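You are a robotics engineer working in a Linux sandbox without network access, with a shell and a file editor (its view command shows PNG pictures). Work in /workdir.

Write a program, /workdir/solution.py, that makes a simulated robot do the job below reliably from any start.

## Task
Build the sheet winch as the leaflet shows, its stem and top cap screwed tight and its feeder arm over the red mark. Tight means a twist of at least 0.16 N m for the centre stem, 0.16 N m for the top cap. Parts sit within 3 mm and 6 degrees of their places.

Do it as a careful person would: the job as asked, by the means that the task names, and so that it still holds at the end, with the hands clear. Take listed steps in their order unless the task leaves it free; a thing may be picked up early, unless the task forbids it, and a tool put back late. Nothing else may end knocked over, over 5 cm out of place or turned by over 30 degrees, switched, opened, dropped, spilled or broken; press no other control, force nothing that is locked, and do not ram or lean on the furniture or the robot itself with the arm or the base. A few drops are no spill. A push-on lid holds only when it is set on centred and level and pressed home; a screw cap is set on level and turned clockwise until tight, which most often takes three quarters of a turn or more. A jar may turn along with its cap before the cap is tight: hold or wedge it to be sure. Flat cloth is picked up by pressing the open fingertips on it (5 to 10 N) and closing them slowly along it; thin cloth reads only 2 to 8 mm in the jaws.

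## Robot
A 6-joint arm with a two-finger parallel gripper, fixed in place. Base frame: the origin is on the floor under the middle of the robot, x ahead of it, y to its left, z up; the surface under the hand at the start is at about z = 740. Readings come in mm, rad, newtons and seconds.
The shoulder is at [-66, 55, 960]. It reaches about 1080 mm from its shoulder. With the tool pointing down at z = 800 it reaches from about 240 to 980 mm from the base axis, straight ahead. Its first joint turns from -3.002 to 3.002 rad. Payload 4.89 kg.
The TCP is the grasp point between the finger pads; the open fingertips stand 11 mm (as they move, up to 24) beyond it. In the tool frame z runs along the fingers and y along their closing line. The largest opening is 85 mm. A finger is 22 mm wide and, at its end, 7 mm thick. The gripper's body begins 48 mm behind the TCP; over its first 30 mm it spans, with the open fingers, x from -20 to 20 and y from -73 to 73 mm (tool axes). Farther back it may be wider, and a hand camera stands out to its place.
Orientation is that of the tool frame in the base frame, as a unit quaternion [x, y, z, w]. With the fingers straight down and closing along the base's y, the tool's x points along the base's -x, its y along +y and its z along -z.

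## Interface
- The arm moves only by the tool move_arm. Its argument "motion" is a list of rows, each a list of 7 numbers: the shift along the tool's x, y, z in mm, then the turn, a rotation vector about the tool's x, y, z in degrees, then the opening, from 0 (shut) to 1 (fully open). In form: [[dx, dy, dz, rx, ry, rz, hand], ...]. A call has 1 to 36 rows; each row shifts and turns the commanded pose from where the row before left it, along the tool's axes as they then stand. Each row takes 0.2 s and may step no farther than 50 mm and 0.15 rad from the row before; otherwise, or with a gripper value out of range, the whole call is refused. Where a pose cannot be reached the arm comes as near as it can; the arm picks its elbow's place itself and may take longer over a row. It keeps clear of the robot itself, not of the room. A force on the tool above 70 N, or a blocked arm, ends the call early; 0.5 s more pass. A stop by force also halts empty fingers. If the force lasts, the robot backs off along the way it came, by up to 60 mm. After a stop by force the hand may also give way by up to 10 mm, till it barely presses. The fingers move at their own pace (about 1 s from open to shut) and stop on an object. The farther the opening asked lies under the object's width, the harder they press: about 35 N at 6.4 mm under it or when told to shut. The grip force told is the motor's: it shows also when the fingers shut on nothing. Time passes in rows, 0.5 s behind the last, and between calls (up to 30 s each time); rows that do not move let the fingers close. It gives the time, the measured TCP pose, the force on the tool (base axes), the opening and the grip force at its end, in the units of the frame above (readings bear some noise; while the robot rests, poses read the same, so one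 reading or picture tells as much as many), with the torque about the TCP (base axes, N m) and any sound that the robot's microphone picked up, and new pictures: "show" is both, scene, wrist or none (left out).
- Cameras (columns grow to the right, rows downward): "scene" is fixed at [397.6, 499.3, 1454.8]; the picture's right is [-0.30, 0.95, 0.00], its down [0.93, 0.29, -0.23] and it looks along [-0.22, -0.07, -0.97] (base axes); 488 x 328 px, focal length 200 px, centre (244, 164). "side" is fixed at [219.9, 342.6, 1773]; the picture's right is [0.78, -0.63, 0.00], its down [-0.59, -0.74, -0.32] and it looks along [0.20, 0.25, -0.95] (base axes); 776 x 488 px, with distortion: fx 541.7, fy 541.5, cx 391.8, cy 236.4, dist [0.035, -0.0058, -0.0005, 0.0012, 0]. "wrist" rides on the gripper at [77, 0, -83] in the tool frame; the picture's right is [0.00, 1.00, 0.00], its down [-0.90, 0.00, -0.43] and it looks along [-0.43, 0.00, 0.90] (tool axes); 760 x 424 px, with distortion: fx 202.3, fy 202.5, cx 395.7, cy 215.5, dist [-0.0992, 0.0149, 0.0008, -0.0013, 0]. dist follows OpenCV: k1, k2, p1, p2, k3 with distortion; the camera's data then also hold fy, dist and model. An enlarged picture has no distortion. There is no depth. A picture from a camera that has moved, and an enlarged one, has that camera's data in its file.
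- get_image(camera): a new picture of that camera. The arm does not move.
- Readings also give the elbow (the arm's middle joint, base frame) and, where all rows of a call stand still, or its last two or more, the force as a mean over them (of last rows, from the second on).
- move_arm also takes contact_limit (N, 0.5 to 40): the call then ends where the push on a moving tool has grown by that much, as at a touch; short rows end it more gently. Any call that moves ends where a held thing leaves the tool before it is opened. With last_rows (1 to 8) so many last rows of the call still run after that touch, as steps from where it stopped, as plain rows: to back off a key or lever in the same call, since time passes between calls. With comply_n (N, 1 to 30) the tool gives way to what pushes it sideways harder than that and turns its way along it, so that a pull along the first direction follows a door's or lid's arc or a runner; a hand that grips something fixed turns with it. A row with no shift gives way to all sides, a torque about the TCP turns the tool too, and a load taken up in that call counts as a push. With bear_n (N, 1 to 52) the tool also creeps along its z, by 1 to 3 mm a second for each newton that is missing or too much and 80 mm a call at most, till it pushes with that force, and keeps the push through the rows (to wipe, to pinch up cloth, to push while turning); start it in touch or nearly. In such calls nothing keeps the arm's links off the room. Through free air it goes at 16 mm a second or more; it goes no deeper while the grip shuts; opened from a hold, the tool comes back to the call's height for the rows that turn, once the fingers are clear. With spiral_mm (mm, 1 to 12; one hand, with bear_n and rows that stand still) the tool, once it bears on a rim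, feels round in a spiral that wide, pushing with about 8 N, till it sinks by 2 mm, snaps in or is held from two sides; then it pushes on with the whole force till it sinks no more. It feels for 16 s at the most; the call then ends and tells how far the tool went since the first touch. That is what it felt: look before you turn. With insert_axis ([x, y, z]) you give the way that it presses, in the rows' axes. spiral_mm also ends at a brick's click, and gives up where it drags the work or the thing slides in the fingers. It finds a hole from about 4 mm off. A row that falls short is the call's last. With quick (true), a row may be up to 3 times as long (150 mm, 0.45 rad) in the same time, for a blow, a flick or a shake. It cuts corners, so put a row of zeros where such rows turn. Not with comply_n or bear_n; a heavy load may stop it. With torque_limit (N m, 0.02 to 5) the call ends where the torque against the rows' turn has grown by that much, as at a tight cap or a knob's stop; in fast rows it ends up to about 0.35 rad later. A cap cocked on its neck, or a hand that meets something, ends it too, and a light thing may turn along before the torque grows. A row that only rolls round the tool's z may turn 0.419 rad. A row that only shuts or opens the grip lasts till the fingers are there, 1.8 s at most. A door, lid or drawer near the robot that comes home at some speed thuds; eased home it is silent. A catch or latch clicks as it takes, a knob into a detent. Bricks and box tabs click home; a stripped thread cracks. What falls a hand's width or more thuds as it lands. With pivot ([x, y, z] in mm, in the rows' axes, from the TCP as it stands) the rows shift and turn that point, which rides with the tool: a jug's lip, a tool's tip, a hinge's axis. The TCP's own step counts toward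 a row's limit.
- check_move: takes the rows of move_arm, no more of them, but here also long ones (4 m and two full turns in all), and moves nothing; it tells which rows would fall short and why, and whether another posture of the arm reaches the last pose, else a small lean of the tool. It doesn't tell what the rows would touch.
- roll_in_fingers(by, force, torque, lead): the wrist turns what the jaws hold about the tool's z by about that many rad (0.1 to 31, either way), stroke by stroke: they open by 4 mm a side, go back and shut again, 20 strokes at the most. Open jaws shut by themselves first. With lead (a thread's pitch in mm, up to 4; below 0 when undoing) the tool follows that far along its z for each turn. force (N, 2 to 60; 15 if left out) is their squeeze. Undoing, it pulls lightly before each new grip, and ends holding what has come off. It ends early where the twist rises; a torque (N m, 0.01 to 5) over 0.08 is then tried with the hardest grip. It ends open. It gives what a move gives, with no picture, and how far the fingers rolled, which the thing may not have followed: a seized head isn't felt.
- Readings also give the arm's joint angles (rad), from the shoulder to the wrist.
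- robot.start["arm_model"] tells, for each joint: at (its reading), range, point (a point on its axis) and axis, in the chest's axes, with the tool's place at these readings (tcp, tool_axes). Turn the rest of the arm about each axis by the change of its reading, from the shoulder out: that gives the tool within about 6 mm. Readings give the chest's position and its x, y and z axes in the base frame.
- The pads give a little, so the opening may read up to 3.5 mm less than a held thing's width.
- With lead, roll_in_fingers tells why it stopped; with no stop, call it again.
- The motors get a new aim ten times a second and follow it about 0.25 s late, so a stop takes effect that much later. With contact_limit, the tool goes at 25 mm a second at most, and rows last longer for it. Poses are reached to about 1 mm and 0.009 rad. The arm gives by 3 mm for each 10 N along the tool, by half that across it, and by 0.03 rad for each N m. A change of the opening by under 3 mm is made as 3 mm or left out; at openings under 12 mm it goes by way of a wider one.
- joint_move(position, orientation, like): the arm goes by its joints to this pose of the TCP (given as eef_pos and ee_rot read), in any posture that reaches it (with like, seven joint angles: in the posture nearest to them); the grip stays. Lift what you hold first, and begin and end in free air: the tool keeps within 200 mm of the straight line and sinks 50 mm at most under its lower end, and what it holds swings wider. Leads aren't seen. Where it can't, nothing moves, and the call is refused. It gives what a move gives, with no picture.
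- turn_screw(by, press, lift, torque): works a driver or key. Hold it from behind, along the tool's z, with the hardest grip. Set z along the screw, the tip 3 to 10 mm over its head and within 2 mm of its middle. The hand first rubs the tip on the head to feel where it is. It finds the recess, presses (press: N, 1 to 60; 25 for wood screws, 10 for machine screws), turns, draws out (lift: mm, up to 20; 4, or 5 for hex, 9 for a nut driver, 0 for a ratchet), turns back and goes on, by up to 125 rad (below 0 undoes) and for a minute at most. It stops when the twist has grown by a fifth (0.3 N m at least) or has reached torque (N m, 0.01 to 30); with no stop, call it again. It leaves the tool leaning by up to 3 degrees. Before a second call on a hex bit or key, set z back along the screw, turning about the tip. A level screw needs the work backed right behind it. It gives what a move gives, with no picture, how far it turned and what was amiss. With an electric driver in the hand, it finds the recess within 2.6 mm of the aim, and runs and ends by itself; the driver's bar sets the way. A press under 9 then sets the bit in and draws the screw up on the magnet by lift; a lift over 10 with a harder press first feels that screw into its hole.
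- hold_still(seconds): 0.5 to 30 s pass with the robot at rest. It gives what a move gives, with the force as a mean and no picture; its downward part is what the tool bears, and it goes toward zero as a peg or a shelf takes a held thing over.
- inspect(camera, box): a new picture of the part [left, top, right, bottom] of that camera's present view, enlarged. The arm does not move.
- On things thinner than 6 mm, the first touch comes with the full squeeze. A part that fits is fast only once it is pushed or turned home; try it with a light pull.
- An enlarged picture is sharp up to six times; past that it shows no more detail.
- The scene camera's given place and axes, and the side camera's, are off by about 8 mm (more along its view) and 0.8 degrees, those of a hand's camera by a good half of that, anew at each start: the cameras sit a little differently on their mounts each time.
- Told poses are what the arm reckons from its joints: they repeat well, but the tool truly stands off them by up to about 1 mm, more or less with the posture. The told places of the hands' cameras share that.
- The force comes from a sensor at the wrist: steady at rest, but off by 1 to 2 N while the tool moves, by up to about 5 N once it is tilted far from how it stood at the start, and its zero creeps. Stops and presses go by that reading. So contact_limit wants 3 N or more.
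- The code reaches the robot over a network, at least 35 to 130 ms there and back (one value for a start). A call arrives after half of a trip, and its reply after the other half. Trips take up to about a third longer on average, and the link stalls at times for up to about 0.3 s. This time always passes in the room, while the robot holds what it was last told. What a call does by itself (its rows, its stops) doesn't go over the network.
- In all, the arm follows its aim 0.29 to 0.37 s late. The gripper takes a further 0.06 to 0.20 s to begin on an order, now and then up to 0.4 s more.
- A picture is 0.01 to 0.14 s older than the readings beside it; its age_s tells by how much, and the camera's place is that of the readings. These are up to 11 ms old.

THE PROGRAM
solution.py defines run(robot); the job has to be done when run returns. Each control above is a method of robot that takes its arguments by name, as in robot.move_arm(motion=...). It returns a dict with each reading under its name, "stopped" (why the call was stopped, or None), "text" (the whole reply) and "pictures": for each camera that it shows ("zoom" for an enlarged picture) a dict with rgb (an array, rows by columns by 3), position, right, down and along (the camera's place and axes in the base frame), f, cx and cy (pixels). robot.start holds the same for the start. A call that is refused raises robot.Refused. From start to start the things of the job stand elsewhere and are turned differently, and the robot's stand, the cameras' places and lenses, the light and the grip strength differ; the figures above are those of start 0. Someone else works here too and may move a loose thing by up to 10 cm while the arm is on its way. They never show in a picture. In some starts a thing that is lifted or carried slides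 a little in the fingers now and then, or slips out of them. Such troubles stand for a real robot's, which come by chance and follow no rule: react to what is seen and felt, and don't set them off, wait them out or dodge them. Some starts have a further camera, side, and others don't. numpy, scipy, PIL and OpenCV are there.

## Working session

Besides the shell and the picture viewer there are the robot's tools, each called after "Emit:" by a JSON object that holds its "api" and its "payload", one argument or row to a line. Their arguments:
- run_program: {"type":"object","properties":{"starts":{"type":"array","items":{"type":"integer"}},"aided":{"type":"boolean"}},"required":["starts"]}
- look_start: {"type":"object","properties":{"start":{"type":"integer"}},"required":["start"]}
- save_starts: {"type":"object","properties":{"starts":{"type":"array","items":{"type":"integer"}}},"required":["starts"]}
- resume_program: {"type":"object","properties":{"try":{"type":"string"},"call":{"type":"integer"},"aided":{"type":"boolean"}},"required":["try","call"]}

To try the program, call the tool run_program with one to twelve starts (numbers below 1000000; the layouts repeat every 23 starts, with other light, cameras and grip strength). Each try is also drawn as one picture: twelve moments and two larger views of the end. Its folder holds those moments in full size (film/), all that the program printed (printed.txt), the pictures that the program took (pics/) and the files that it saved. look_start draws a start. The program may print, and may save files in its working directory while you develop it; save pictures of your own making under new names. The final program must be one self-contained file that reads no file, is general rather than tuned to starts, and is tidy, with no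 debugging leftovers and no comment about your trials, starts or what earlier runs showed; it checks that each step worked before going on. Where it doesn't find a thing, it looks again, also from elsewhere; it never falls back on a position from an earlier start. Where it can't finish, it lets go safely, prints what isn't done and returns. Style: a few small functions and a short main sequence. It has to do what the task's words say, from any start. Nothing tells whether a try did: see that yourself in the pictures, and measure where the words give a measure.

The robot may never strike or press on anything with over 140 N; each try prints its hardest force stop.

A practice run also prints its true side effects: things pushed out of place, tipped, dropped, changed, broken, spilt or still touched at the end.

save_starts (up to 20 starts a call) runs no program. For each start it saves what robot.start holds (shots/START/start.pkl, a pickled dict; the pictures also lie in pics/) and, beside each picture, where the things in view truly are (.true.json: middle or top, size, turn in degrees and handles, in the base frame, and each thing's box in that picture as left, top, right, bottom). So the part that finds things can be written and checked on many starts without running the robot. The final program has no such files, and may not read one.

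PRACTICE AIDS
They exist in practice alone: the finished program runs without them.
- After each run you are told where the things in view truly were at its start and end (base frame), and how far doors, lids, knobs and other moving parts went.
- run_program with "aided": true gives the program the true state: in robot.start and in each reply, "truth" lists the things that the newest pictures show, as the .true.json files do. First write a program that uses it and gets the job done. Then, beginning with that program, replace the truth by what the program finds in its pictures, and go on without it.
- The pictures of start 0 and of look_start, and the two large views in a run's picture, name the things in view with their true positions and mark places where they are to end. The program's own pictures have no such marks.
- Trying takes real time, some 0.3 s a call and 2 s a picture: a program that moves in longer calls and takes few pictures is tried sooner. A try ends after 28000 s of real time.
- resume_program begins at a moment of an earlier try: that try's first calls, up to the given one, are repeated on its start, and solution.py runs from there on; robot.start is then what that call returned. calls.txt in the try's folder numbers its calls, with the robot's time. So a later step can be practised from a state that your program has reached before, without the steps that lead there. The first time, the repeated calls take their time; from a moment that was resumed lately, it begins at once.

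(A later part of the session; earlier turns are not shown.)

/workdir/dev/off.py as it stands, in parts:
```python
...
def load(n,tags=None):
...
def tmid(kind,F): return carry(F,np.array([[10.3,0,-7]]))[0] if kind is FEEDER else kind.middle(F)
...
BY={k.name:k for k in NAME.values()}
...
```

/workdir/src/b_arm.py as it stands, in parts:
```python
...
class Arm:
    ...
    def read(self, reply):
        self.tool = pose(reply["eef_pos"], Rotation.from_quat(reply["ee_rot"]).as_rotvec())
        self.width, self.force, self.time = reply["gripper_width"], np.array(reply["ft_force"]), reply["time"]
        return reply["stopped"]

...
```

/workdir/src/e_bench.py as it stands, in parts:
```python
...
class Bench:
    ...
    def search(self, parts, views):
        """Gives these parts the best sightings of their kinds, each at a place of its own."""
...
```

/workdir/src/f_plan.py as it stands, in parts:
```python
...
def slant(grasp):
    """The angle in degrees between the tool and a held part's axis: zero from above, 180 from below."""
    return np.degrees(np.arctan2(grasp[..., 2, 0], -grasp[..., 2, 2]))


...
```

```bash
cd /workdir && cat src/e_bench.py src/f_plan.py
```

```text
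# ---------------------------------------------------------------- what is on the bench

ASKEW = 0.06


class Part:
    """The part for a step of the leaflet: its seat, and its pose (frame) while it lies at a known place.

    At entry above the seat it is just clear of what it goes on. At the bumps, the fingers failed to get hold of it.
    """

    def __init__(self, kind, seat, below):
        self.kind, self.seat, self.frame = kind, seat, None
        self.entry = below[apart(below, seat[:3, 3]) < kind.radius, 2].max() - seat[2, 3] + 4
        self.fitted, self.tight, self.bumps = False, False, np.zeros((0, 3))

    def is_seated(self, slack):
        """Whether the part is on its seat, or no more than slack above it."""
        shift, upright = self.kind.middle(self.frame) - self.kind.middle(self.seat), self.frame[2, 2]
        turned = self.kind.keyed and self.frame[:3, 0] @ self.seat[:3, 0] < np.cos(ASKEW)
        level = (abs(upright) if self.kind.reversible else upright) > np.cos(0.12)
        return level and not turned and np.hypot(*shift[:2]) < 3 and -4 < shift[2] < slack


class Bench:
    """What is known of the bench: the base, the fixed things and the parts."""

    def __init__(self, base, white):
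        self.base, self.white, self.parts = base, white, []
        self.outline, self.leaflet, self.blocks = None, None, np.zeros((0, 3))
        below = carry(base, DISC.cloud)
        for kind, offset, height in STEPS:
            self.parts.append(Part(kind, base @ pose([offset, 0, height], -np.pi / 2 * UP), below))
            below = np.concatenate([below, carry(self.parts[-1].seat, kind.cloud)])

    def known(self, but=None):
        return [(part.kind, part.frame) for part in self.parts if part.frame is not None and part is not but]

    def missing(self):
        return [part for part in self.parts if part.frame is None]

    def solids(self, but=None):
        """Points over the base and the parts, but for one."""
        clouds = [carry(frame, kind.cloud) for kind, frame in [(DISC, self.base)] + self.known(but)]
        return np.concatenate(clouds + [carry(self.base, PLATE)])

    def cloud(self, but=None):
        """Points over everything on the bench, but for one part and a block that it lies on."""
        clouds = [self.solids(but), self.blocks]
        if but and but.frame[2, 3] > TABLE + 12 and abs(but.frame[2, 2]) > 0.99:
            clouds[1] = self.blocks[apart(self.blocks, but.frame[:3, 3]) > 42]
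        if self.leaflet is not None:
            clouds.append(carry(self.leaflet, SHEET))
        return np.concatenate(clouds)

    def map_fixed_things(self, views):
        """Finds the table's outline, the wooden blocks and the leaning leaflet."""
        points = carry(self.base, grid(-10 * UP, 660, 3))
        shown, colours = np.array([view.shows(points) for view in views]), [view.colours(points) for view in views]
        table, wood, paper = (np.array([is_colour(name, self.white, rgb) for rgb in colours]) & shown
                              for name in ("table", "wood", "white"))
        self.outline = cv2.convexHull(np.float32(points[largest_patch(table.any(0))][:, :2]))
        blocks = cv2.dilate(cv2.erode(np.uint8(wood.sum(0) > 0.6 * shown.sum(0)), np.ones((3, 3))), np.ones((5, 5)))
        self.blocks = np.concatenate([points[blocks > 0] + lift * UP for lift in (-6, 2, 10)])
        sheet = points[largest_patch(paper.any(0) & (apart(points, self.base[:3, 3]) > 125))]
        if len(sheet) > 3500:
            self.leaflet = leaning_sheet(sheet, self.base)

    def on_table(self, point, margin=10):
        """Whether a point is over the part of the table that the arm may reach."""
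        return np.hypot(*point[:2]) < 1100 and cv2.pointPolygonTest(self.outline, point[:2].tolist(), True) > margin

    def on_leaflet(self, point, eye):
        """Whether an eye that looks toward the point has the leaflet before it."""
        if self.leaflet is None:
            return False
        point, eye = carry(np.linalg.inv(self.leaflet), np.array([point, eye]))
        crossing = eye + (point - eye) * eye[2] / (eye[2] - point[2])
        return point[2] < eye[2] and abs(crossing[0]) < 215 and crossing[1] > 0

    def clashes(self, kind, frame):
        """Whether a part at this pose would be inside something else."""
        core = carry(frame, kind.core)
        local = carry(np.linalg.inv(self.base), core)
        inside = (local[:, 2] < np.where(abs(local[:, :2]).max(1) < 79, -16, -25)) | DISC.contains(local)
        if self.leaflet is not None:
            x, _, z = carry(np.linalg.inv(self.leaflet), core).T
            inside |= (abs(x) < 205) & (z < -5)
        for other, place in self.known():
            inside |= other.contains(carry(np.linalg.inv(place), core))
        return inside.mean() > 0.15

    def is_colour(self, name):
        return lambda rgb: is_colour(name, self.white, rgb)

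    def colour_share(self, kind, frame, views):
        """The share of the part's upper side that has the right colour in the pictures."""
        spots, right = carry(frame, kind.skin), []
        for view in views:
            top, rest = (self.is_colour(kind.colours[k])(view.colours(spots[None]))[0] for k in (0, -1))
            fits = np.where(np.arange(len(spots)) < len(kind.face), top, rest) & view.shows(spots)
            lit = kind.lit(frame, view.eye)
            right.extend(fits[lit][~view.hides(spots)[lit]])
        return sum(right) / max(len(right), 10)

    def grounded(self, kind, frame, eye):
        """The pose moved along the line of sight till the part is on the table, its stand or the plate, if near."""
        foot, sight = kind.foot(frame), eye - kind.middle(frame)
        on_plate = abs(carry(np.linalg.inv(self.base), foot[None])[0, :2]).max() < 80
        gap = min(foot[2] - TABLE - np.array([7] if on_plate else [0, kind.lift]), key=abs)
        near = -8 * (not on_plate) - 2.8 < gap < 2.8
        return pose(-gap * sight / sight[2]) @ frame if near else frame

    def score(self, kind, frame, views, swing=0.02, reach=2):
        """Fits a part near a pose. Gives how well edges and colour agree, and the fitted pose."""
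        windows = [window for window in (4, 3, 2, 2, 1, 1, 0.5, 0.5) if window <= reach]
        frame, share = refine(kind, frame, views, [reach] * 3 + [swing, swing, 0.15], windows)
        return share * self.colour_share(kind, frame, views) ** 2, self.grounded(kind, frame, views[0].eye)

    def sightings(self, kind, view):
        """Every likely pose of a kind of part that rests as usual, with its score."""
        upright = kind.tilts[0] == 0
        swing, reach = (0.01, 3) if upright else (0.08, 4)
        turns = spins(360 if upright else 6) @ kind.rest
        patterns = [kind.pattern(turn) for turn in turns]
        for shift, which in match(view, patterns, self.is_colour(kind.colours[0]), 330, 1.25 if upright else 2):
            frame = pose(shift) @ turns[which]
            starts = [frame @ pose(slide * UP) for slide in ((0, -6, 6, -12, 12) if frame[2, 2] < 0.7 else (0,))]
            score, frame = best(self.score(kind, start, [view], swing, reach) for start in starts)
            if self.on_table(kind.middle(frame)) and not self.clashes(kind, frame):
                yield score * (0.7 if self.on_leaflet(kind.spots(frame).mean(0), view.eye) else 1), frame

    def guesses(self, kind, views, place, resting):
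        """Poses of a part that lies any way round near a place, the likeliest first. Of a tall one the top counts."""
        cell, level, anchor = np.clip(kind.reach / 25, 1, 2), place[2] + 0.7 * kind.reach, place + 8 * UP
        feet, found = np.array([grid(place + lift * UP, 45, cell) for lift in range(-8, 24, 3)]), []
        plans = [Plan(view, view.onto(level, anchor), 2 * kind.reach + 55, cell, self.is_colour(kind.hue))
                 for view in views]
        for attitude in kind.attitudes(resting):
            frame, fit = pose(anchor) @ attitude, np.zeros(feet.shape[:3], np.float32)
            height = 2 * kind.middle(attitude)[2]
            low = (height - 25) * (height > 105)
            knot = (low + height) / 2 * UP
            for view, plan in zip(views, plans):
                pieces, shares = kind.edges(frame, view.eye)
                shares = shares * (carry(attitude, pieces[:, 0])[:, 2] > low - 1)
                pieces, spots = (view.onto(level, carry(frame, points)) - view.onto(level, anchor + knot)
                                 for points in (pieces, kind.skin[kind.lit(frame, view.eye)]))
                cells = (view.onto(level, np.concatenate(feet) + knot) - plan.points[0, 0])[..., :2] / cell
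                if len(spots):
                    fit = fit + sample(plan.fit(pieces, shares, spots), cells).reshape(fit.shape)
            for row, column in peaks(fit.max(0), 0.1, 3):
                lift = fit[:, row, column].argmax()
                found.append((fit[lift, row, column], pose(feet[lift, row, column]) @ attitude))
        return [frame for _, frame in sorted(found, key=lambda guess: -guess[0])]

    def appraise(self, kind, start, views, swing):
        """As score, with a bonus for a pose in which the part rests, and nothing for one inside something else."""
        score, frame = self.score(kind, start, views, swing, 3)
        return score * (1.25 if kind.rests(frame) else 1) * (not self.clashes(kind, frame)), frame

    def polish(self, kind, fit, views):
        """Tries the poses that look like a fitted one, for as long as that leads to a better fit."""
        for _ in range(4 * (fit[0] > 0.1)):
            better = best(self.appraise(kind, fit[1] @ change, views, 0.1) for change in kind.likenesses())
            if better[0] < fit[0] + 0.02:
                break
            fit = better
        return fit

    def identify(self, kind, views, place, expected):
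        """The score and pose of a part that is as expected, or else lies any way round near a place."""
        for view in views:
            view.cover(self.solids())
        fits = [(0, None)]
        if expected is not None:
            score, frame = best(self.score(kind, raised(expected, lift), views) for lift in (0, 4, 8))
            fits.append((1.6 * score, frame))
            if score > 0.45:
                return fits[-1]
        for resting in (True, False):
            starts = self.guesses(kind, views, place, resting)[:12]
            starts += [frame for _, frame in self.sightings(kind, views[0])] if resting else []
            tried = [self.appraise(kind, start, views, 0 if resting else 0.15) for start in starts]
            fits += [self.polish(kind, fit, views) for fit in sorted(tried, key=lambda fit: -fit[0])[:2]]
            if best(fits)[0] > 0.7:
                break
        return best(fits)

    def strays(self, kind, views):
        """Places where the pictures show a patch of this kind's colour and no known thing, the likeliest first."""
        found = []
        for view in views:
            view.cover(self.solids())
            points = grid(view.onto(TABLE + 8, view.target), 330, 1.5)
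            unknown = view.shows(points) & (sample(view.depth, view.project(points).round()) == FAR)
            patches = np.uint8(self.is_colour(kind.hue)(view.colours(points)) & unknown)
            patches = cv2.morphologyEx(patches, cv2.MORPH_OPEN, np.ones((2, 2)))
            count, labels = cv2.connectedComponents(cv2.dilate(patches, np.ones((5, 5))))
            for patch in (points[(labels == label) & (patches > 0)] for label in range(1, count)):
                size = np.log(len(patch) * 1.5 ** 2 / kind.reach ** 2)
                if size > -2 and self.on_table(patch.mean(0)) and not self.on_leaflet(patch.mean(0), view.eye):
                    found.append((abs(size - 0.3), patch.mean(0) - 8 * UP))
        places = []
        for _, place in sorted(found, key=lambda stray: stray[0]):
            if all(apart(place, other) > 30 for other, _ in places):
                places.append((place, None))
        return places

    def search(self, parts, views):
        """Gives these parts the best sightings of their kinds, each at a place of its own."""
        for view in views:
            view.cover(self.solids())
        found = [(score, (kind, frame)) for kind in {part.kind for part in parts} for view in views
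                 for score, frame in self.sightings(kind, view)
                 if score > 0.3 and not any(overlap((kind, frame), other) for other in self.known())]
        places, claims = [], {}
        for score, thing in sorted(found, key=lambda sighting: -sighting[0]):
            if not any(overlap(thing, place) for place in places):
                places.append(thing)
            claims.setdefault((thing[0], [overlap(thing, place) for place in places].index(True)), (score, thing[1]))
        offers = [[claims.get((part.kind, k), (0, None)) for k in range(len(places))] for part in parts]
        scores = np.array([[score for score, _ in row] for row in offers], ndmin=2)
        for row, column in zip(*linear_sum_assignment(scores, maximize=True)):
            parts[row].frame = offers[row][column][1]

    def refresh(self, view):
        """Brings the loose parts in the middle of a picture up to date, and looks in it for those that have gone."""
        gone = []
        for part in self.parts:
            if part.fitted or part.frame is None or apart(part.kind.middle(part.frame), view.target) > 110:
                continue
            view.cover(self.solids(but=part))
            spots = part.kind.spots(part.frame)
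            if view.shows(spots).all() and view.hides(spots).mean() < 0.3:
                score, frame = self.score(part.kind, part.frame, [view])
                part.frame = frame if score > 0.2 else None
                gone += [part] * (part.frame is None)
        self.search(gone, [view])


def best(fits):
    return max(fits, key=lambda fit: fit[0])


def overlap(first, second):
    return apart(first[0].middle(first[1]), second[0].middle(second[1])) < max(first[0].radius, second[0].radius)


def largest_patch(mask):
    mask = cv2.morphologyEx(np.uint8(mask), cv2.MORPH_CLOSE, np.ones((3, 3)))
    _, labels, sizes, _ = cv2.connectedComponentsWithStats(mask)
    return labels == 1 + np.argmax([*sizes[1:, 4], 0])


def leaning_sheet(points, base):
    """The leaflet's pose, from its outline on the table: origin in the middle of its lower edge, y up the sheet."""
    def front(angle):
        depth = points @ heading(angle)
        return points[depth < np.percentile(depth, 1) + 10]

    away = np.arctan2(*(points.mean(0) - base[:3, 3])[1::-1])
    angle = max(away + np.radians(np.arange(-50, 50, 0.5)), key=lambda each: len(front(each)))
    turn = pose(turn=(angle - np.pi / 2) * UP)
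    edge = carry(np.linalg.inv(turn), front(angle))
    middle = [np.percentile(edge[:, 0], [1, 99]).mean(), np.percentile(edge[:, 1], 10), TABLE]
    return turn @ pose(middle, [np.radians(72), 0, 0])


# ---------------------------------------------------------------- planning

LEANS = (0, 10, 20, 30, 38, 45, 49, 53, 57, 61, 65, 78, 90, 105, 120, 135)
STEEPEST = 60


def balls(tools, opening):
    """Balls that fill the hand and the forearm at these tool poses: middles and radii, 18 for the pads first."""
    side, tip = opening / 2, tip_depth(opening)
    finger = [(x, side + 3.6, tip - back, 3.6) for x in (-7.5, 0, 7.5) for back in (3.6, 10, 17)]
    finger += [(sign * x, side + out, tip - back, radius) for sign in (1, -1)
               for x, out, back, radius in ((6, 6, 28, 6.5), (11, 9, 43, 8), (6, 24, 51, 9))]
    finger += [(0, side / 2 + 43, tip - 68, 14), (0, 58, -78, 16), (0, 25, -68, 21)]
    hand = np.array([(x, sign * y, z, radius) for x, y, z, radius in finger for sign in (1, -1)]
                    + [(0, 0, -68, 21), (0, 0, -105, 42), (0, 0, -145, 45), (0, 0, -190, 48), (0, 0, -242, 62),
                       (77, 0, -88, 24), (55, 0, -105, 18)])
    wrist, link, across = linkage(tools)
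    end = wrist - 100 * link - 134 * across
    inward = unit([60, 0, 960] - end)
    bend = np.arccos(np.clip(stretch(tools) / 817, 0, 1))[..., None]
    forearm = np.cos(bend) * inward + np.sin(bend) * unit(UP - inward[..., 2:] * inward)
    arm = np.stack([end + 134 * across, end + 67 * across, end, end + 90 * forearm, end + 180 * forearm], -2)
    return np.concatenate([carry(tools, hand[:, :3]), arm], -2), np.r_[hand[:, 3], 58, 50, 58, 48, 48]


def room(tools, opening, cloud):
    """For each tool pose: the gap between the pads and the cloud, and that of the rest to the cloud or the table."""
    middles, radii = balls(tools, opening)
    tree = cKDTree(cloud, balanced_tree=False)
    gaps = np.stack([tree.query(middles[..., k, :], distance_upper_bound=radius + 20)[0] - radius
                     for k, radius in enumerate(radii)], -1).clip(max=20)
    return gaps[..., :18].min(-1), np.minimum(gaps, middles[..., 2] - radii - TABLE)[..., 18:].min(-1)


def lowest(tools, opening):
    """The height of the hand's lowest point at these tool poses."""
    middles, radii = balls(tools, opening)
    return (middles[..., 2] - radii).min(-1)


def lifted(tools, heights):
    return np.array([raised(tools, height) for height in heights])


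def slant(grasp):
    """The angle in degrees between the tool and a held part's axis: zero from above, 180 from below."""
    return np.degrees(np.arctan2(grasp[..., 2, 0], -grasp[..., 2, 2]))


def pinches(kind):
    """Tool poses that pinch a part from its top's side, in the part's frame, and how good they are."""
    turns, tools, merits = spins(5 if kind.keyed else 10), [], []
    for lean in sorted({sign * lean for lean in LEANS for sign in (1, -1) if lean <= 90 or kind.height > 100}):
        offset, depth = np.clip(lean / 3, -7, 7), 8 * (abs(lean) > 70)
        pinch = pose(turn=[0, np.radians(180 + lean), 0]) @ pose([offset, 0, depth - tip_depth(kind.width)])
        for slide in (0, 12, 24, -10) if kind in (STEM, SHANK) else (0, 2, 4, -3, -6):
            height = kind.grip + slide + (11 - abs(offset)) * abs(np.sin(np.radians(lean)))
            tools.extend(turns @ raised(pinch, height))
            merits.extend([-10 * (lean > 40) - 6 * abs(slide) / np.sqrt(kind.height)] * len(turns))
    return np.array(tools), np.array(merits)


def grasp_options(kind, frame):
    """Tool poses that pinch a part with the pads level and clear of the table, and how good they are."""
    (tools, merits), tip = pinches(kind), tip_depth(kind.width)
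    ends = [frame, frame @ kind.flip] if kind.height < 100 else [frame]
    tools, merits = np.concatenate([end @ tools for end in ends]), np.tile(merits, len(ends))
    corners = np.array([(x, y * (kind.width / 2 + 3), tip) for x in (-11, 11) for y in (-1, 1)])
    tools[:, 2, 3] += np.maximum(TABLE + 0.4 - carry(tools, corners)[..., 2].min(1), 0)
    x, _, z = carry(np.linalg.inv(tools) @ frame, np.arange(*kind.waist, 0.5)[:, None] * UP).T
    touch = 0.5 * ((abs(x) < 10.5) & (z < tip - 0.2) & (z > tip - 36)).sum(0)
    leaning = np.maximum(abs(slant(tools)), abs(slant(kind.grasp(frame, tools))))
    good = (touch >= 2.5) & (tools[:, 2, 2] < -0.4) & (abs(tools[:, 2, 1]) < 0.25)
    good &= reachable(lifted(tools, (0, 45))).all(0)
    return tools[good], (merits - 0.4 * leaning + np.minimum(touch, 8) - 20 * abs(tools[:, 2, 1]))[good]


def ranked_grasps(cloud, kind, frame):
    """The grasps of a part that leave room for the hand, best first, as (tool pose, opening)."""
    (tools, merits), ranked = grasp_options(kind, frame), []
    cloud = cloud[apart(cloud, frame[:3, 3]) < 500]
    for margin in (14, 7, 24) if len(tools) else ():
        opening = min(kind.width + margin, 85)
        pads, rest = room(lifted(tools, (0, 4, 30, 70, 120)), opening, cloud)
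        own = np.minimum(*room(lifted(tools, (0, 8, 16, 28)), opening, carry(frame, kind.cloud)))
        fits = (pads.min(0) > 0) & (rest.min(0) > 3) & (own.min(0) > 0.5)
        ease = 3 * np.minimum(pads[1:].min(0), 7) + 0.6 * rest.min(0)
        worth = merits + ease - abs(margin - 14) / 2 - abs(roll(tools))
        ranked += [(worth[k], tools[k], opening) for k in np.flatnonzero(fits)]
    return [grasp[1:] for grasp in sorted(ranked, key=lambda grasp: -grasp[0])]


def plan_seating(cloud, part, grasp, present_roll):
    """How a held part is best turned on its seat, and how far above it the hand has to let go; or None."""
    kind, lifts = part.kind, np.arange(0, part.entry + 20, 3)
    frames = part.seat @ spins(360 if kind.keyed else 15)
    frames = frames[reachable(lifted(frames @ grasp, (0, part.entry + 20))).all(0)]
    if not len(frames) or abs(slant(grasp)) > STEEPEST:
        return None
    pads, rest = room(lifted(frames @ grasp, lifts), min(kind.width + 8, 85), cloud)
    free = np.minimum.accumulate(((pads > -0.5) & (rest > 3))[::-1])[::-1]
    stops, each, rolls = np.minimum((~free).sum(0), len(lifts) - 3), np.arange(len(frames)), roll(frames @ grasp)
    worth = (2 * np.minimum(pads[stops + 2, each], 8) + 0.3 * rest[stops, each] - lifts[stops]
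             - abs(rolls - present_roll) - 5 * (abs(rolls) > 2.6))
    choice = worth.argmax()
    return (frames[choice], lifts[stops[choice]]) if lifts[stops[choice]] < part.entry - 9 else None


def seating_grasp(cloud, part, frame, grasps):
    """The best of these grasps from which the part can go on its seat; or None."""
    grasps = [grasp for grasp in grasps if abs(slant(part.kind.grasp(frame, grasp[0]))) < STEEPEST]
    for tool, opening in grasps[:40]:
        if plan_seating(cloud, part, part.kind.grasp(frame, tool), roll(tool)):
            return tool, opening
    return None


def plan_laying(bench, cloud, part, grasp, tilt, choosy=True):
    """A free place where a held part can be put down at this tilt, and (if choosy) taken again; or None."""
    kind, lean = part.kind, slant(grasp) - np.copysign(tilt, slant(grasp))
    if abs(lean) > STEEPEST:
        return None
    lying = pose(turn=[0, np.radians(180 + lean), 0]) @ np.linalg.inv(grasp)
    lying = pose([*-kind.middle(lying)[:2], TABLE - carry(lying, kind.cloud)[:, 2].min()]) @ lying
    spots = grid(bench.base[:3, 3] * [1, 1, 0], 320, 25).reshape(-1, 3)
    spots = spots[[bench.on_table(spot, 90) for spot in spots]]
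    gaps = cKDTree(cloud[:, :2]).query(spots[:, :2])[0]
    spots = spots[np.argsort(abs(apart(spots, 0) - MID_REACH) / 10 - np.minimum(gaps, kind.reach + 60))[:20]]
    places = np.concatenate([pose(spot) @ spins(30) @ lying for spot in spots])
    tools, opening = places @ grasp, min(kind.width + 8, 85)
    fits = (reachable(lifted(tools, (0, 45))).all(0) & (abs(roll(tools)) < 2.6) & (lowest(tools, opening) > TABLE)
            & (np.minimum(*room(tools, opening, cloud)) > 5))
    for place in places[fits][:24]:
        if not (choosy and 80 < tilt < 120) or seating_grasp(cloud, part, place, ranked_grasps(cloud, kind, place)):
            return place
    return None


def plan_grasp(bench, part):
    """The best grasp from which a part can go on its seat, or else be put down in a better way; or None."""
    kind, frame, cloud = part.kind, part.frame, np.concatenate([bench.cloud(but=part), part.bumps])
    grasps = ranked_grasps(cloud, kind, frame)
    direct = seating_grasp(cloud, part, frame, grasps)
    for tilt in kind.lays() if direct is None else ():
        near = [grasp for grasp in grasps if abs(abs(slant(kind.grasp(frame, grasp[0]))) - tilt) < STEEPEST - 6]
        for tool, opening in near[:12]:
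            if plan_laying(bench, cloud, part, kind.grasp(frame, tool), tilt) is not None:
                return tool, opening
    return direct


def plan_drag(bench, part):
    """A level shift that takes a part away from its neighbours, and a pose of the shut fingers on its top."""
    cloud, points = bench.cloud(but=part), carry(part.frame, part.kind.cloud)
    middle, tops = points.mean(0), points[points[:, 2] > points[:, 2].max() - 2]
    tree = cKDTree(cloud[cloud[:, 2] > points[:, 2].min() + 2])
    tops = np.concatenate([tops[::len(tops) // 12 + 1], tops.mean(0, keepdims=True)])
    alongs = [-UP] + [unit(lean * side - UP) for lean in (0.3, 0.7) for side in heading(np.arange(8) * np.pi / 4)]
    tools = np.array([tool_pose(top - tip_depth(0) * along, along, angle)
                      for top in tops for along in alongs for angle in np.arange(-2.4, 2.5, 0.8)])
    tips = tools[:, :3, 3] + tip_depth(0) * tools[:, :3, 2]
    on_top = cKDTree(tops).query(tips)[0] < 1
    tools, tips = tools[on_top], tips[on_top]

    def freedom(shift):
        gaps = [min(tree.query(points + share * shift)[0].min(), 40) for share in (0.15, 0.5, 1)]
        end = middle + shift
        return sum(gaps) - abs(apart(end, 0) - MID_REACH) / 10 - 100 * (not bench.on_table(end, 30))

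    for shift in sorted(45 * heading(np.radians(np.arange(0, 360, 15))), key=freedom)[:-7:-1] if len(tools) else ():
        way = np.array([pose(step) @ tools for step in (60 * UP, 30 * UP, 0 * UP, shift / 2, shift)])
        gaps = np.minimum(*room(way, 0, cloud)).min(0)
        worth = np.minimum(gaps, 8) - 30 * tools[:, 2, 2] - apart(tips, middle) / 5
        fits = np.flatnonzero((gaps > 0.5) & reachable(way).all(0))
        if len(fits):
            return shift, tools[fits[worth[fits].argmax()]]
    raise Trouble(f"the hand can't get at the {part.kind.name}")
```

```bash
cd /workdir && cat src/g_look.py; cat dev/dbg.py; cat dev/t43.py; cat dev/t44.py
```

```text
# ---------------------------------------------------------------- getting about and looking

CLEAR_HEIGHT = 920.0
SURVEY_HEIGHT = 1060.0


def travel(arm, bench, goal):
    """Goes up, across and down to the goal: above all the parts, but with a load no higher than need be."""
    held = carry(np.linalg.inv(arm.load.grasp), arm.load.kind.cloud[::3]) if arm.load else np.zeros((1, 3))
    cloud = bench.cloud()
    tree = cKDTree(cloud)

    def above(tool, floor):
        low = min(lowest(tool, arm.opening), carry(tool, held)[:, 2].min())
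        return at_height(tool, tool[2, 3] + max(floor - low, 0))

    for floor in np.arange(TABLE + 55 if arm.load else CLEAR_HEIGHT, CLEAR_HEIGHT + 101, 25):
        first, last = above(arm.aim, floor), above(raised(goal, 20 * bool(arm.load)), floor)
        tools = np.array([first] + path(first, last, 15))
        points = carry(tools, held)
        gaps = (*room(tools, arm.opening, cloud), tree.query(points, distance_upper_bound=30)[0],
                points[..., 2] - TABLE - 20)
        if min(gap.min() for gap in gaps) > 16:
            break
    arm.go(first, first, last, last, goal)


def find_disc(view, half, cell):
    """The middle of the base's brass disc in a picture; or None."""
    rim, daylight = circle(DISC.radius, TABLE + 22), np.array([185, 180, 170], np.float32)
    pattern = pieces_of(rim), np.ones(len(rim) - 1), circle(45, TABLE + 22)
    for shift, _ in match(view, [pattern], lambda rgb: is_colour("brass", daylight, rgb), half, cell):
        return shift + (TABLE + 22) * UP
    return None


def find_base(arm):
    """Looks about for the base. Gives its rough pose, with the red mark toward -y."""
    arm.go(at_height(arm.aim, max(arm.aim[2, 3], SURVEY_HEIGHT)))
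    bearing = np.arctan2(*arm.aim[1::-1, 3])
    for spot in MID_REACH * heading(bearing + np.array([0, -0.35, 0.35, -0.8, 0.8])):
        arm.go(tool_pose(spot + SURVEY_HEIGHT * UP, -UP, 0))
        middle = find_disc(arm.look(spot + TABLE * UP, 500), 500, 2)
        if middle is None:
            continue
        arm.go(tool_pose([*middle[:2], SURVEY_HEIGHT], -UP, 0))
        view = arm.look(middle, 120)
        middle = find_disc(view, 120, 1)
        if middle is not None:
            angles = np.radians(np.arange(360))
            colours = view.colours(middle - 15 * UP + heading(angles)[:, None] * np.c_[[62, 66, 70]]).mean(1) + 1
            redness = np.log(colours[:, 0] / colours[:, 1])
            marked = redness > np.median(redness) + 0.35
            if marked.sum() > 3:
                return pose(middle, (np.arctan2(*heading(angles[marked]).sum(0)[1::-1]) + np.pi / 2) * UP)
    raise Trouble("the winch's base was not found")


def calibrate(arm, base):
    """Views the base from several sides, and works out how the camera sits and where the base truly is."""
    views, marks = [], circle(45, 0)[::8]
    for aside, height, angle in ((-150, 1000, 0), (150, 1000, 0), (0, 980, 2.1), (0, 830, 2.1), (0, 830, 0),
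                                 (0, 830, -2.1), (0, 980, -2.1), (0, 980, 0)):
        arm.go(tool_pose([*carry(base, np.array([[aside, 0, 0]]))[0, :2], height], -UP, angle))
        view = arm.look(base[:3, 3], 70)
        middle = find_disc(view, 90, 1)
        if middle is not None:
            views.append((view, pose(middle - base[:3, 3]) @ base))
    if len(views) < 5:
        raise Trouble("the winch's base could not be measured")

    def base_at(state):
        return pose([*state[6:8], base[2, 3]], state[8] * UP)

    def misfit(state):
        arm.mount[:] = state[:6]
        errors = [view.project(carry(base_at(state), marks)) - pixels for (view, _), pixels in zip(views, seen)]
        return np.r_[np.ravel(errors), state[:6] / [5, 5, 5, 0.01, 0.01, 0.01]]

    state = np.r_[arm.mount, base[:2, 3], np.arctan2(base[1, 0], base[0, 0])]
    for _ in range(2):
        doubt, windows = [2, 2, 8, 0, 0, 0.05], (3, 2, 2, 1, 1, 0.5, 0.5)
        seen = [view.project(carry(refine(DISC, frame, [view], doubt, windows)[0], marks)) for view, frame in views]
        state = least_squares(misfit, state, x_scale="jac", loss="soft_l1").x
        arm.mount[:] = state[:6]
        views = [(view, base_at(state)) for view, _ in views]
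    plate = [view.colours(carry(frame, circle(70, -15))[None])[0] for view, frame in views]
    return Bench(base_at(state), np.median(np.concatenate(plate), 0))


def survey(arm, bench, shift=(0, 0, 0)):
    """Pictures of the whole bench from above."""
    views = []
    for along in (475, 285, 95, -95, -285, -475):
        points = np.array([[along - 77, 20, 0], [along, -130, -15], [along, 170, -15]])
        spot, near, far = carry(bench.base, points + shift)
        travel(arm, bench, facing([*spot[:2], SURVEY_HEIGHT], bench.base[:3, 0]))
        views += [arm.look(near, 175), arm.look(far, 175)]
    return views


def lookouts(bench, point, top=TABLE):
    """Two tool poses from which the camera sees a point from above and from aside, well over this height."""
    options, cloud = [], bench.cloud()
    for angle in (0, 0.75, -0.75, 1.5, -1.5, 2.3, -2.3):
        above = tool_pose([*point[:2], max(CLEAR_HEIGHT, top + 15) + 30], -UP, angle)
        tools = np.array([above @ pose([aside, 0, 0]) for aside in (-77, 50)])
        excess = max(stretch(tools).max() - FULL_STRETCH, crowding(tools).max())
        options.append((min(room(tools, 85, cloud)[1].min(), 15) - excess - abs(angle), tools))
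    return [tool_pose(tool[:3, 3], -UP, roll(tool)) for tool in best(options)[1]]


def close_ups(arm, bench, point, top, span):
    views = []
    for tool in lookouts(bench, point, top):
        travel(arm, bench, tool)
        views.append(arm.look(point, span))
    return views


def seek(arm, bench, part, places):
    """Looks closely at places, each with a pose that is expected there or None, till it finds the part."""
    kind, fits = part.kind, [(0.28, None)]
    for place, expected in places:
        middle = place + 8 * UP if expected is None else kind.middle(expected)
        views = close_ups(arm, bench, middle, place[2] + kind.height, kind.reach + 40)
        fits.append(bench.identify(kind, views, place, expected))
        if fits[-1][0] > 0.45:
            break
    part.frame = best(fits)[1]


def seek_missing(arm, bench, views):
    for part in bench.missing():
        seek(arm, bench, part, bench.strays(part.kind, views)[:3])


def take_stock(arm, bench):
    """Finds the fixed things and the parts; the small pins last, where nothing else explains the pictures."""
    views = survey(arm, bench)
    bench.map_fixed_things(views)
    bench.search([part for part in bench.parts if part.kind is not PIN], views)
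    bench.search(bench.missing(), views)
    seek_missing(arm, bench, views)


def explore(arm):
    """Finds out what is where on the bench."""
    for _ in range(3):
        try:
            bench = calibrate(arm, find_base(arm))
            take_stock(arm, bench)
            return bench
        except (Trouble, arm.robot.Refused) as trouble:
            print(f"Trying again: {trouble}.")
    raise Trouble("the bench could not be surveyed")


def places(arm, bench, part, expected, view):
    """Where to look for a part, the likeliest places first."""
    kind, seat = part.kind, part.seat
    if expected is not None:
        yield kind.foot(expected), expected
    yield from bench.strays(kind, [view])[:4]
    yield seat[:3, 3], seat
    yield from bench.strays(kind, survey(arm, bench))[:6]
    for spot in carry(bench.base, np.array([(x, y, -15) for x in (-45, 45) for y in (-45, 45)])):
        yield spot, None
    for lift in np.arange(part.entry, 20, -30):
        yield seat[:3, 3] + (lift - 15) * UP, None
    for shift in ((95, 70, 0), (-50, -90, 0)):
        yield from bench.strays(kind, survey(arm, bench, shift))[:6]


def locate(arm, bench, part):
    """Finds a part and its neighbours afresh. One that was lost is sought under the hand first."""
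    expected = part.frame
    middle = np.r_[arm.tool[:2, 3] if expected is None else part.kind.middle(expected)[:2], TABLE + 8]
    travel(arm, bench, lookouts(bench, middle)[0])
    view, arm.opening, part.frame = arm.look(middle, 140), 85, None
    bench.refresh(view)
    seek(arm, bench, part, places(arm, bench, part, expected, view))
    if part.frame is None:
        raise Trouble(f"the {part.kind.name} was not found")
    seek_missing(arm, bench, [view])


def swing_of(arm, bench, part):
    """By how much a fitted part is turned on its seat, going by what the parts above leave in view."""
    views = close_ups(arm, bench, part.seat[:3, 3], bench.solids()[:, 2].max(), part.kind.reach + 20)
    for view in views:
        view.cover(bench.solids(but=part))
    fits = [refine(part.kind, part.seat @ pose(turn=angle * UP), views, [0.3, 0.3, 0.5, 0, 0, 0.1])
            for angle in np.linspace(-0.6, 0.6, 25)]
    swings = [(share, step_between(part.seat, frame)[1][2]) for frame, share in fits]
    return best((share + 0.05 * (abs(swing) < ASKEW), swing) for share, swing in swings)[1]




# ======== debug harness
import time, pickle, functools, traceback
np.set_printoptions(suppress=True,precision=1,linewidth=220)
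class DBG: t=0; truth={}; log=[]; tag=''; n=0; t0=time.time(); pics=0; bench=None; limit=3600
def say(*a):
    with open('log.txt','a') as f: print(f'[{DBG.t:5.0f} {time.time()-DBG.t0:5.0f}]',*a,file=f)
TN={'gear':'winch gear','bearing':'roller bearing','red spacer':'bearing spacer','drum':'ribbed drum'}
def tr(kind,F):
    m=carry(F,np.array([[10.3,0,-7]]))[0] if kind is FEEDER else kind.middle(F)
    L=[t for t in DBG.truth.get('last',[]) if t['name']==TN.get(kind.name,kind.name)]
    if not L: return 'no-truth'
    t=min(L,key=lambda t:np.linalg.norm(m-t['centre'])); return f"true-est {np.array(t['centre'])-m} tilt {t['tilt']} yaw {t['yaw']} z {t['foot_top_z']}"
def tilt(F): return round(float(np.degrees(np.arccos(np.clip(F[2,2],-1,1)))))
_read=Arm.read
def _r(self,reply):
    DBG.t=reply['time']; DBG.reply=reply; s=_read(self,reply)
    snd=[l for l in reply['text'].split('\n') if 'sound' in l or 'heard' in l]
    if s or snd: say('    stop:',(s or '').replace('the force on the tool changed by as much as was asked; the commanded pose now lies on the row\'s line, as far along as the tool got','touch')[:120],'F',self.force,'z',round(self.tool[2,3],1),'w',self.width,snd or '')
    return s
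Arm.read=_r
_vi=View.__init__
def _i(self,picture,*a):
    _vi(self,picture,*a); self.pic={k:(cv2.imencode('.jpg',v[...,::-1],[1,96])[1] if k=='rgb' else v) for k,v in picture.items()}
View.__init__=_i
_look=Arm.look
def _l(self,point,span):
    if time.time()-DBG.t0>DBG.limit: raise SystemError('out of time')
    v=_look(self,point,span); DBG.log.append(dict(tag=DBG.tag,t=DBG.t,pic=v.pic,tool=v.tool,target=np.array(point),mount=self.mount.copy(),truth=DBG.truth.get('last'),state=[(p.frame,p.fitted) for p in DBG.bench.parts] if DBG.bench else None)); DBG.view=v; return v
Arm.look=_l
class Spy:
    def __init__(s,r): s.r=r; s.start=r.start; s.Refused=r.Refused
    def __getattr__(s,k):
        f=getattr(s.r,k)
        def g(**a):
            o=f(**a)
            if k=='inspect': DBG.truth['last']=o.get('truth') or []
            if k=='roll_in_fingers': say('    roll:',o['text'][o['text'].find('fingers rolled'):].replace('\n',' | ')[:200])
            return o
        return g
def wrap(name,after=None):
    f=globals()[name]
    def g(*a,**k):
        old=DBG.tag; DBG.tag=name
        try: r=f(*a,**k)
        finally: DBG.tag=old
        if after: after(r,*a,**k)
        return r
    globals()[name]=g
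def lean(G): return round(float(slant(G)),1)
def note(kind,F): DBG.log[-1].setdefault('items',[]).append((kind.name,F))
wrap('find_base',lambda r,arm:say('base',r[:3,3]))
def _c(b,arm,base): DBG.bench=b; DBG.log[-1]['bench']=(b.base,b.white); say('calibrated',b.base[:3,3],round(np.degrees(np.arctan2(b.base[1,0],b.base[0,0])),2),arm.mount[:3],np.degrees(arm.mount[3:]).round(2).tolist())
wrap('calibrate',_c)
def _s(r,arm,b):
    DBG.log[-1]['fixed']=(b.outline,b.leaflet,b.blocks); say('stock missing',[p.kind.name for p in b.missing()],'leaflet',b.leaflet is not None)
wrap('take_stock',_s)
wrap('survey',lambda *a:say('  survey'))
wrap('seek'); wrap('locate'); wrap('screw')
_id=Bench.identify
def _ident(self,kind,views,place,expected):
    t=time.time(); s,F=_id(self,kind,views,place,expected); DBG.log[-1]['ident']=(kind.name,place,expected,s,F)
    if F is not None: note(kind,F); DBG.log[-2]['items']=[(kind.name,F)]
    say(f'  ident {kind.name} {"exp" if expected is not None else "any"} {place.round()} {s:.2f}',*([f'tilt {tilt(F)}',tr(kind,F)] if F is not None else []),f'({time.time()-t:.0f}s)'); return s,F
Bench.identify=_ident
_rfr=Bench.refresh
def _refresh(self,view):
    old=[p.frame for p in self.parts]; _rfr(self,view)
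    for p,F in zip(self.parts,old):
        if F is not None and (p.frame is None or np.linalg.norm(p.frame[:3,3]-F[:3,3])>10): say('  refresh:',p.kind.name,'gone' if p.frame is None else 'moved',tr(p.kind,F if p.frame is None else p.frame))
Bench.refresh=_refresh
_fit=fit
def fit(arm,b,part): say(f'== {b.parts.index(part)} {part.kind.name}'); _fit(arm,b,part)
wrap('pick',lambda r,arm,b,p,tool,op:(say('  picked slant',lean(arm.load.grasp),'tool',lean(tool),'open',op,'w',arm.width,'roll',round(float(roll(tool)),2),'grasp',arm.load.grasp[:3,3],'score %.2f'%DBG.score[0],tr(p.kind,DBG.score[1])),note(p.kind,DBG.score[1])))
_sc=Bench.score
def _score(self,*a): DBG.score=_sc(self,*a); return DBG.score
Bench.score=_score
_rf=refine
def refine(*a,**k): r=_rf(*a,**k); DBG.shares.append(r[1]); return r
DBG.shares=[]
_regard=regard
def regard(arm,*a):
    G0=arm.load.grasp; k=arm.load.kind; DBG.tag='regard'; n0=len(DBG.shares); _regard(arm,*a); G=arm.load.grasp; DBG.log[-1]['grasp']=(k.name,G0)
    F=arm.tool@np.linalg.inv(G); note(k,F); d=np.linalg.inv(G)[:3,3]-np.linalg.inv(G0)[:3,3]
    say('  in hand: moved',d,'slant',lean(G),'share %.2f/%.2f'%(DBG.shares[n0],max(DBG.shares[n0:])),tr(k,F))
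wrap('release',lambda r,arm,p,F:say('  released z',round(arm.tool[2,3],1),'tilt',tilt(F),'F',arm.force))
_T=Trouble.__init__
def _ti(self,m): _T(self,m); say('!! TROUBLE',m)
Trouble.__init__=_ti
wrap('lay_down',lambda r,*a:say('  laid down'))
_run=run
def run(robot):
    DBG.t0=time.time()
    try: _run(Spy(robot))
    except BaseException: say(traceback.format_exc()); print(traceback.format_exc()[-300:])
    n=sum(p.fitted for p in DBG.bench.parts); print('end',n); say('end',n); pickle.dump(DBG.log,open('log.pkl','wb'))
print=lambda *a,_p=print,**k: _p(*a,**k) if k or not str(a[0]).startswith('Trying') else None
wrap('drag',lambda r,arm,b,p:say('  dragged',p.kind.name,'tool',lean(arm.tool),'F',arm.force))
def tyaw(): return {t['name'][:6]:t['yaw'] for t in DBG.truth.get('last',[]) if t['name'] in ('centre stem','feeder arm','top cap')}
wrap('swing_of',lambda r,*a:say('  feeder swing',round(float(np.degrees(r)),1),tyaw()))
_tw=Arm.twist
def _t(self): r=_tw(self); DBG.tw.append(round(float(r),3)); return r
DBG.tw=[]; Arm.twist=_t
wrap('ease_tight',lambda r,*a:(say('  eased',r,DBG.tw),DBG.tw.clear()))
exec(open('dev/off.py').read())
from multiprocessing import Pool
TN={'gear':'winch gear','bearing':'roller bearing','red spacer':'bearing spacer','drum':'ribbed drum'}
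def job(run):
    try: L=runlog(run[5:])
    except Exception: return []
    out=[]
    for i,e in enumerate(L):
        if 'grasp' not in e or not e.get('truth'): continue
        name,G=e['grasp']; kind=BY[name]
        if kind.height<100 and (i%3): continue
        T=[t for t in e['truth'] if t['name']==TN.get(name,name)]
        if not T: continue
        v=vw(e); tool=e['tool']; frame=tool@np.linalg.inv(G)
        t=min(T,key=lambda t:np.linalg.norm(tmid(kind,frame)-t['centre']))
        width=17 if name=='main shaft' and G[2,3]<120 else kind.width
        pinch=tool@pose((tip_depth(width)-4)*UP)
        sizes=np.r_[0.08,np.arange(0.2,0.8 if kind.height>100 else 0.3,0.12)]
        fits=[]
        for slide in (0,4,8,-2):
          for pitch in np.r_[0,np.outer(sizes,(-1,1)).ravel()]:
            for dx in ((0,-2,2) if abs(pitch)<0.1 else (0,)):
                if slide<0 and abs(pitch)>0.1: continue
                s=pose(-slide*UP)@pinch@pose([dx,0,0],[0,pitch,0])@np.linalg.inv(pinch)@frame
                F,sh=refine(kind,s,[v],[2,0.3,2,0.005,0.05,0.1*kind.keyed],axes=tool[:3,:3])
                fits.append((slide,pitch,dx,sh,F))
        out.append(dict(run=run[5:],i=i,name=name,frame=frame,tool=tool,t=t,fits=fits))
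    return out
runs=sorted(glob.glob('runs/0[23]3_start*')+glob.glob('runs/01[89]_start*'))
with Pool(4) as p: R=sum(p.map(job,runs,1),[])
pickle.dump(R,open('/tmp/inhand.pkl','wb')); print(len(R))
exec(open('dev/off.py').read())
R=pickle.load(open('/tmp/inhand.pkl','rb'))
def err(r,F):
    k=BY[r['name']]; t=r['t']; d=tmid(k,F)-t['centre']
    tl=np.degrees(np.arccos(min(abs(F[2,2]),1))); tt=min(t['tilt'],180-t['tilt'])
    return np.linalg.norm(d), abs(tl-tt)
def dev(r,F): return abs(step_between(r['frame'],F)[1][:2]).max() if 0 else np.arccos(min(r['frame'][:3,2]@F[:3,2],1))
def rule(sel,pen,bonus=0.02):
    def f(r):
        c=[x for x in r['fits'] if sel(x)]
        b=max(c,key=lambda x:x[3]+bonus*(x is c[0])-pen*min(dev(r,x[4]),0.2)/0.2)
        return b[4] if b[3]>0.2 else r['frame'],b[3]
    return f
old=lambda x:x[0]>=0 and x[2]==0
rules={'nominal':lambda r:(r['frame'],0),'old':rule(old,0),'old+pen.1':rule(old,0.1),'all':rule(lambda x:1,0),'all+pen.05':rule(lambda x:1,0.05),'all+pen.1':rule(lambda x:1,0.1),'all+pen.15':rule(lambda x:1,0.15),'dx+pen.1':rule(lambda x:x[0]>=0,0.1),'up+pen.1':rule(lambda x:x[2]==0,0.1),'dx0+pen.1':rule(lambda x:x[0]>=0 and (x[2]==0 or x[1]==0),0.1),'dx00+pen.1':rule(lambda x:(x[2]==0 and x[0]>=0) or (x[1]==0 and x[0]<=0),0.1)}
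for n,f in rules.items():
    s=''
    for grp in ('main shaft','centre stem','drum','small'):
        Q=[r for r in R if r['name']==grp or (grp=='small' and BY[r['name']].height<100)]
        E=np.array([err(r,f(r)[0]) for r in Q]); s+=f' | {grp[:6]} n{len(Q)} med {np.median(E[:,0]):.2f} >2.5:{(E[:,0]>2.5).sum()} >5:{(E[:,0]>5).sum()} tilt>3:{(E[:,1]>3).sum()}'
    print(f'{n:11}',s)
f=rules['all+pen.1']
for r in R:
    F,s=f(r); e=err(r,F)
    if e[0]>3 or e[1]>4: print(r['run'],r['i'],r['name'],'share %.2f'%s,np.round(e,1),'nominal',np.round(err(r,r['frame']),1),'best possible',np.round(min((err(r,x[4])[0],x[3]) for x in r['fits']),2))
```

```bash
cd /workdir && cat > dev/t45.py <<'EOF'
exec(open('dev/off.py').read())
R=pickle.load(open('/tmp/inhand.pkl','rb'))
def err(r,F):
    k=BY[r['name']]; t=r['t']; d=tmid(k,F)-t['centre']
    tl=np.degrees(np.arccos(min(abs(F[2,2]),1))); tt=min(t['tilt'],180-t['tilt'])
    return np.linalg.norm(d), abs(tl-tt)
last={}
for r in R:
    if r['name']!='main shaft' or r['run'][:3] not in('023','033'): continue
    first=r['i']-last.get(r['run'],-9)>1; last[r['run']]=r['i']
    if not first: continue
    c=[x for x in r['fits'] if x[0]>=0 and x[2]==0]; b=max(c,key=lambda x:x[3]+0.02*(x is c[0]))
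    a=max(r['fits'],key=lambda x:x[3])
    G=np.linalg.inv(r['frame'])@r['tool']
    print(r['run'],r['i'],'gz %.0f sl %.0f'%(G[2,3],slant(G)),'nom',np.round(err(r,r['frame']),1),'fit0 %.2f'%c[0][3],np.round(err(r,c[0][4]),1),'old %.2f'%b[3],np.round(err(r,b[4]),1),'all %.2f'%a[3],a[:3],np.round(err(r,a[4]),1))
EOF
OMP_NUM_THREADS=1 python3 dev/t45.py | sed 's/np.float64//g' | head -60
```

```text
023_start23 69 gz 143 sl -20 nom [0.8 0.3] fit0 0.76 [1.  0.1] old 0.76 [1.  0.1] all 0.76 (-2, (0.0), 2) [0.9 0.1]
023_start24 72 gz 141 sl -0 nom [0.7 0.8] fit0 0.86 [0.4 0.5] old 0.86 [0.4 0.5] all 0.86 (0, (0.0), 0) [0.4 0.5]
023_start25 81 gz 142 sl -10 nom [0.9 0.8] fit0 0.85 [0.7 0.2] old 0.85 [0.7 0.2] all 0.86 (-2, (0.0), 2) [0.7 0.2]
023_start26 70 gz 141 sl 0 nom [1.9 0.8] fit0 0.93 [1.4 0.2] old 0.93 [1.4 0.2] all 0.94 (-2, (0.0), 0) [1.4 0.2]
023_start27 69 gz 141 sl 0 nom [0.9 0.6] fit0 0.47 [1.  0.2] old 0.58 [4.2 2.6] all 0.87 (-2, (0.0), 0) [1.1 0.1]
023_start29 74 gz 141 sl -0 nom [0.6 0.3] fit0 0.92 [0.5 0.2] old 0.92 [0.5 0.2] all 0.92 (0, (0.0), 0) [0.5 0.2]
023_start30 69 gz 140 sl 0 nom [1.5 0.2] fit0 0.86 [1.2 0.4] old 0.86 [1.2 0.4] all 0.88 (-2, (0.0), 2) [1.3 0.4]
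023_start31 69 gz 141 sl 0 nom [1.4 0.2] fit0 0.87 [1.4 0.4] old 0.87 [1.4 0.4] all 0.88 (-2, (0.0), 0) [1.4 0.4]
023_start32 74 gz 141 sl -0 nom [0.6 1.8] fit0 0.41 [0.9 0.8] old 0.41 [0.9 0.8] all 0.88 (0, (0.0), -2) [0.6 0.2]
023_start33 96 gz 141 sl -0 nom [0.2 0.2] fit0 0.90 [0.9 0.1] old 0.90 [0.9 0.1] all 0.90 (0, (0.0), 0) [0.9 0.1]
023_start34 69 gz 141 sl 0 nom [1.8 0.8] fit0 0.74 [1.1 0.7] old 0.74 [1.1 0.7] all 0.76 (-2, (0.0), 0) [1.1 0.7]
033_start1 72 gz 141 sl 0 nom [1.6 0.8] fit0 0.78 [1.7 0.6] old 0.78 [1.7 0.6] all 0.79 (-2, (0.0), 2) [1.6 0.6]
033_start13 77 gz 141 sl -0 nom [0.8 1.9] fit0 0.29 [0.9 1.3] old 0.39 [31.5 29.9] all 0.81 (-2, (0.0), -2) [1.7 0.4]
033_start18 74 gz 141 sl -0 nom [1.  0.7] fit0 0.86 [0.7 0.3] old 0.86 [0.7 0.3] all 0.86 (0, (0.0), 0) [0.7 0.3]
033_start19 70 gz 140 sl 0 nom [0.7 0.2] fit0 0.30 [1.2 0.2] old 0.59 [3. 3.] all 0.78 (-2, (0.0), 0) [1.6 0.2]
033_start21 74 gz 139 sl 0 nom [0.3 0.2] fit0 0.91 [0.6 0.5] old 0.91 [0.6 0.5] all 0.91 (0, (0.0), 0) [0.6 0.5]
033_start28 69 gz 142 sl -10 nom [0.4 0.4] fit0 0.34 [1.  0.5] old 0.58 [3.5 4.2] all 0.78 (-2, (0.0), 0) [1.4 0.3]
033_start32 69 gz 141 sl -0 nom [0.5 1.7] fit0 0.31 [2.2 0.4] old 0.37 [16.2 14.9] all 0.45 (0, (0.0), -2) [0.8 0.2]
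033_start32 80 gz 93 sl -45 nom [2.9 0.9] fit0 0.69 [1.6 0.3] old 0.69 [1.6 0.3] all 0.71 (-2, (0.0), -2) [1.8 0.3]
033_start32 93 gz 94 sl -45 nom [1.8 0.2] fit0 0.63 [0.4 1.5] old 0.63 [0.4 1.5] all 0.69 (-2, (0.0), 0) [0.7 1.3]
033_start32 106 gz 93 sl -45 nom [1.1 0.2] fit0 0.69 [0.8 0.6] old 0.69 [0.8 0.6] all 0.69 (0, (0.0), 0) [0.8 0.6]
033_start32 119 gz 92 sl -49 nom [4.8 4. ] fit0 0.45 [3.6 2.3] old 0.55 [1.4 3.1] all 0.57 (-2, (-0.08), 0) [1.6 3.4]
033_start32 132 gz 93 sl -45 nom [1.5 0.8] fit0 0.58 [0.7 0. ] old 0.58 [0.7 0. ] all 0.65 (0, (0.0), -2) [1.  0.4]
033_start32 145 gz 93 sl -45 nom [0.9 0.2] fit0 0.49 [1.  0.3] old 0.49 [1.  0.3] all 0.50 (-2, (0.0), 2) [0.3 1.8]
033_start32 158 gz 93 sl -45 nom [0.7 0.9] fit0 0.48 [0.6 0.3] old 0.48 [0.6 0.3] all 0.52 (0, (0.0), -2) [1.3 0.1]
033_start32 171 gz 93 sl -45 nom [1.5 0.2] fit0 0.50 [0.5 0.8] old 0.50 [0.5 0.8] all 0.56 (-2, (0.08), -2) [2.1 1.6]
033_start32 184 gz 93 sl -45 nom [2.9 1.8] fit0 0.64 [0.6 1.7] old 0.64 [0.6 1.7] all 0.67 (0, (0.0), -2) [0.5 1.6]
033_start32 197 gz 92 sl -45 nom [0.4 0.3] fit0 0.68 [1.7 0.2] old 0.68 [1.7 0.2] all 0.71 (-2, (0.0), 0) [1.8 0.1]
033_start9 69 gz 140 sl -0 nom [0.7 0.7] fit0 0.87 [0.6 0.2] old 0.87 [0.6 0.2] all 0.87 (0, (0.0), 0) [0.6 0.2]
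```

```bash
cd /workdir && cat > /tmp/w.py <<'EOF'
import glob,re,collections
W=collections.defaultdict(list)
for f in glob.glob('runs/0[23]*_start*/log.txt')+glob.glob('runs/01[89]*_start*/log.txt'):
    k=None
    for l in open(f):
        m=re.search(r'== \d+ (.*)',l)
        if m: k=m.group(1)
        m=re.search(r'picked slant.* w ([\d.]+)',l)
        if m: W[k].append(float(m.group(1)))
import numpy as np
for k,v in W.items(): print(k,len(v),np.percentile(v,[0,2,10,50,90,98,100]).round(1))
EOF
python3 /tmp/w.py; cat /tmp/ed.py
```

```text
gear pin 71 [11.5 11.5 11.6 11.9 12.1 12.1 12.1]
gear 63 [27.9 27.9 28.1 28.4 28.4 28.5 28.5]
centre stem 42 [26.6 26.6 26.6 26.8 26.8 26.9 26.9]
main shaft 60 [16.7 16.7 16.8 22.1 22.4 22.6 22.6]
drum washer 27 [46.3 46.3 46.4 46.8 46.9 48.6 50.4]
bearing 56 [37.1 37.2 37.2 37.6 37.6 37.7 37.7]
red spacer 27 [35.9 35.9 35.9 36.1 36.4 36.5 36.5]
drum 33 [39.5 39.5 39.5 39.6 40.  40.  40.1]
lower jaw 32 [69.1 69.2 69.5 69.9 70.  70.  70. ]
stripper ring 25 [51.5 51.5 51.6 52.  52.2 52.2 52.2]
upper jaw 35 [69.1 69.2 69.2 69.6 70.  70.  70. ]
feeder arm 29 [47.5 47.6 47.6 48.  48.1 48.1 48.1]
top cap 41 [43.5 43.5 43.6 44.  44.  44.1 44.1]
def sub(p,a,b):
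    s=open(p).read(); assert s.count(a)==1,(p,a,s.count(a)); open(p,'w').write(s.replace(a,b))
```

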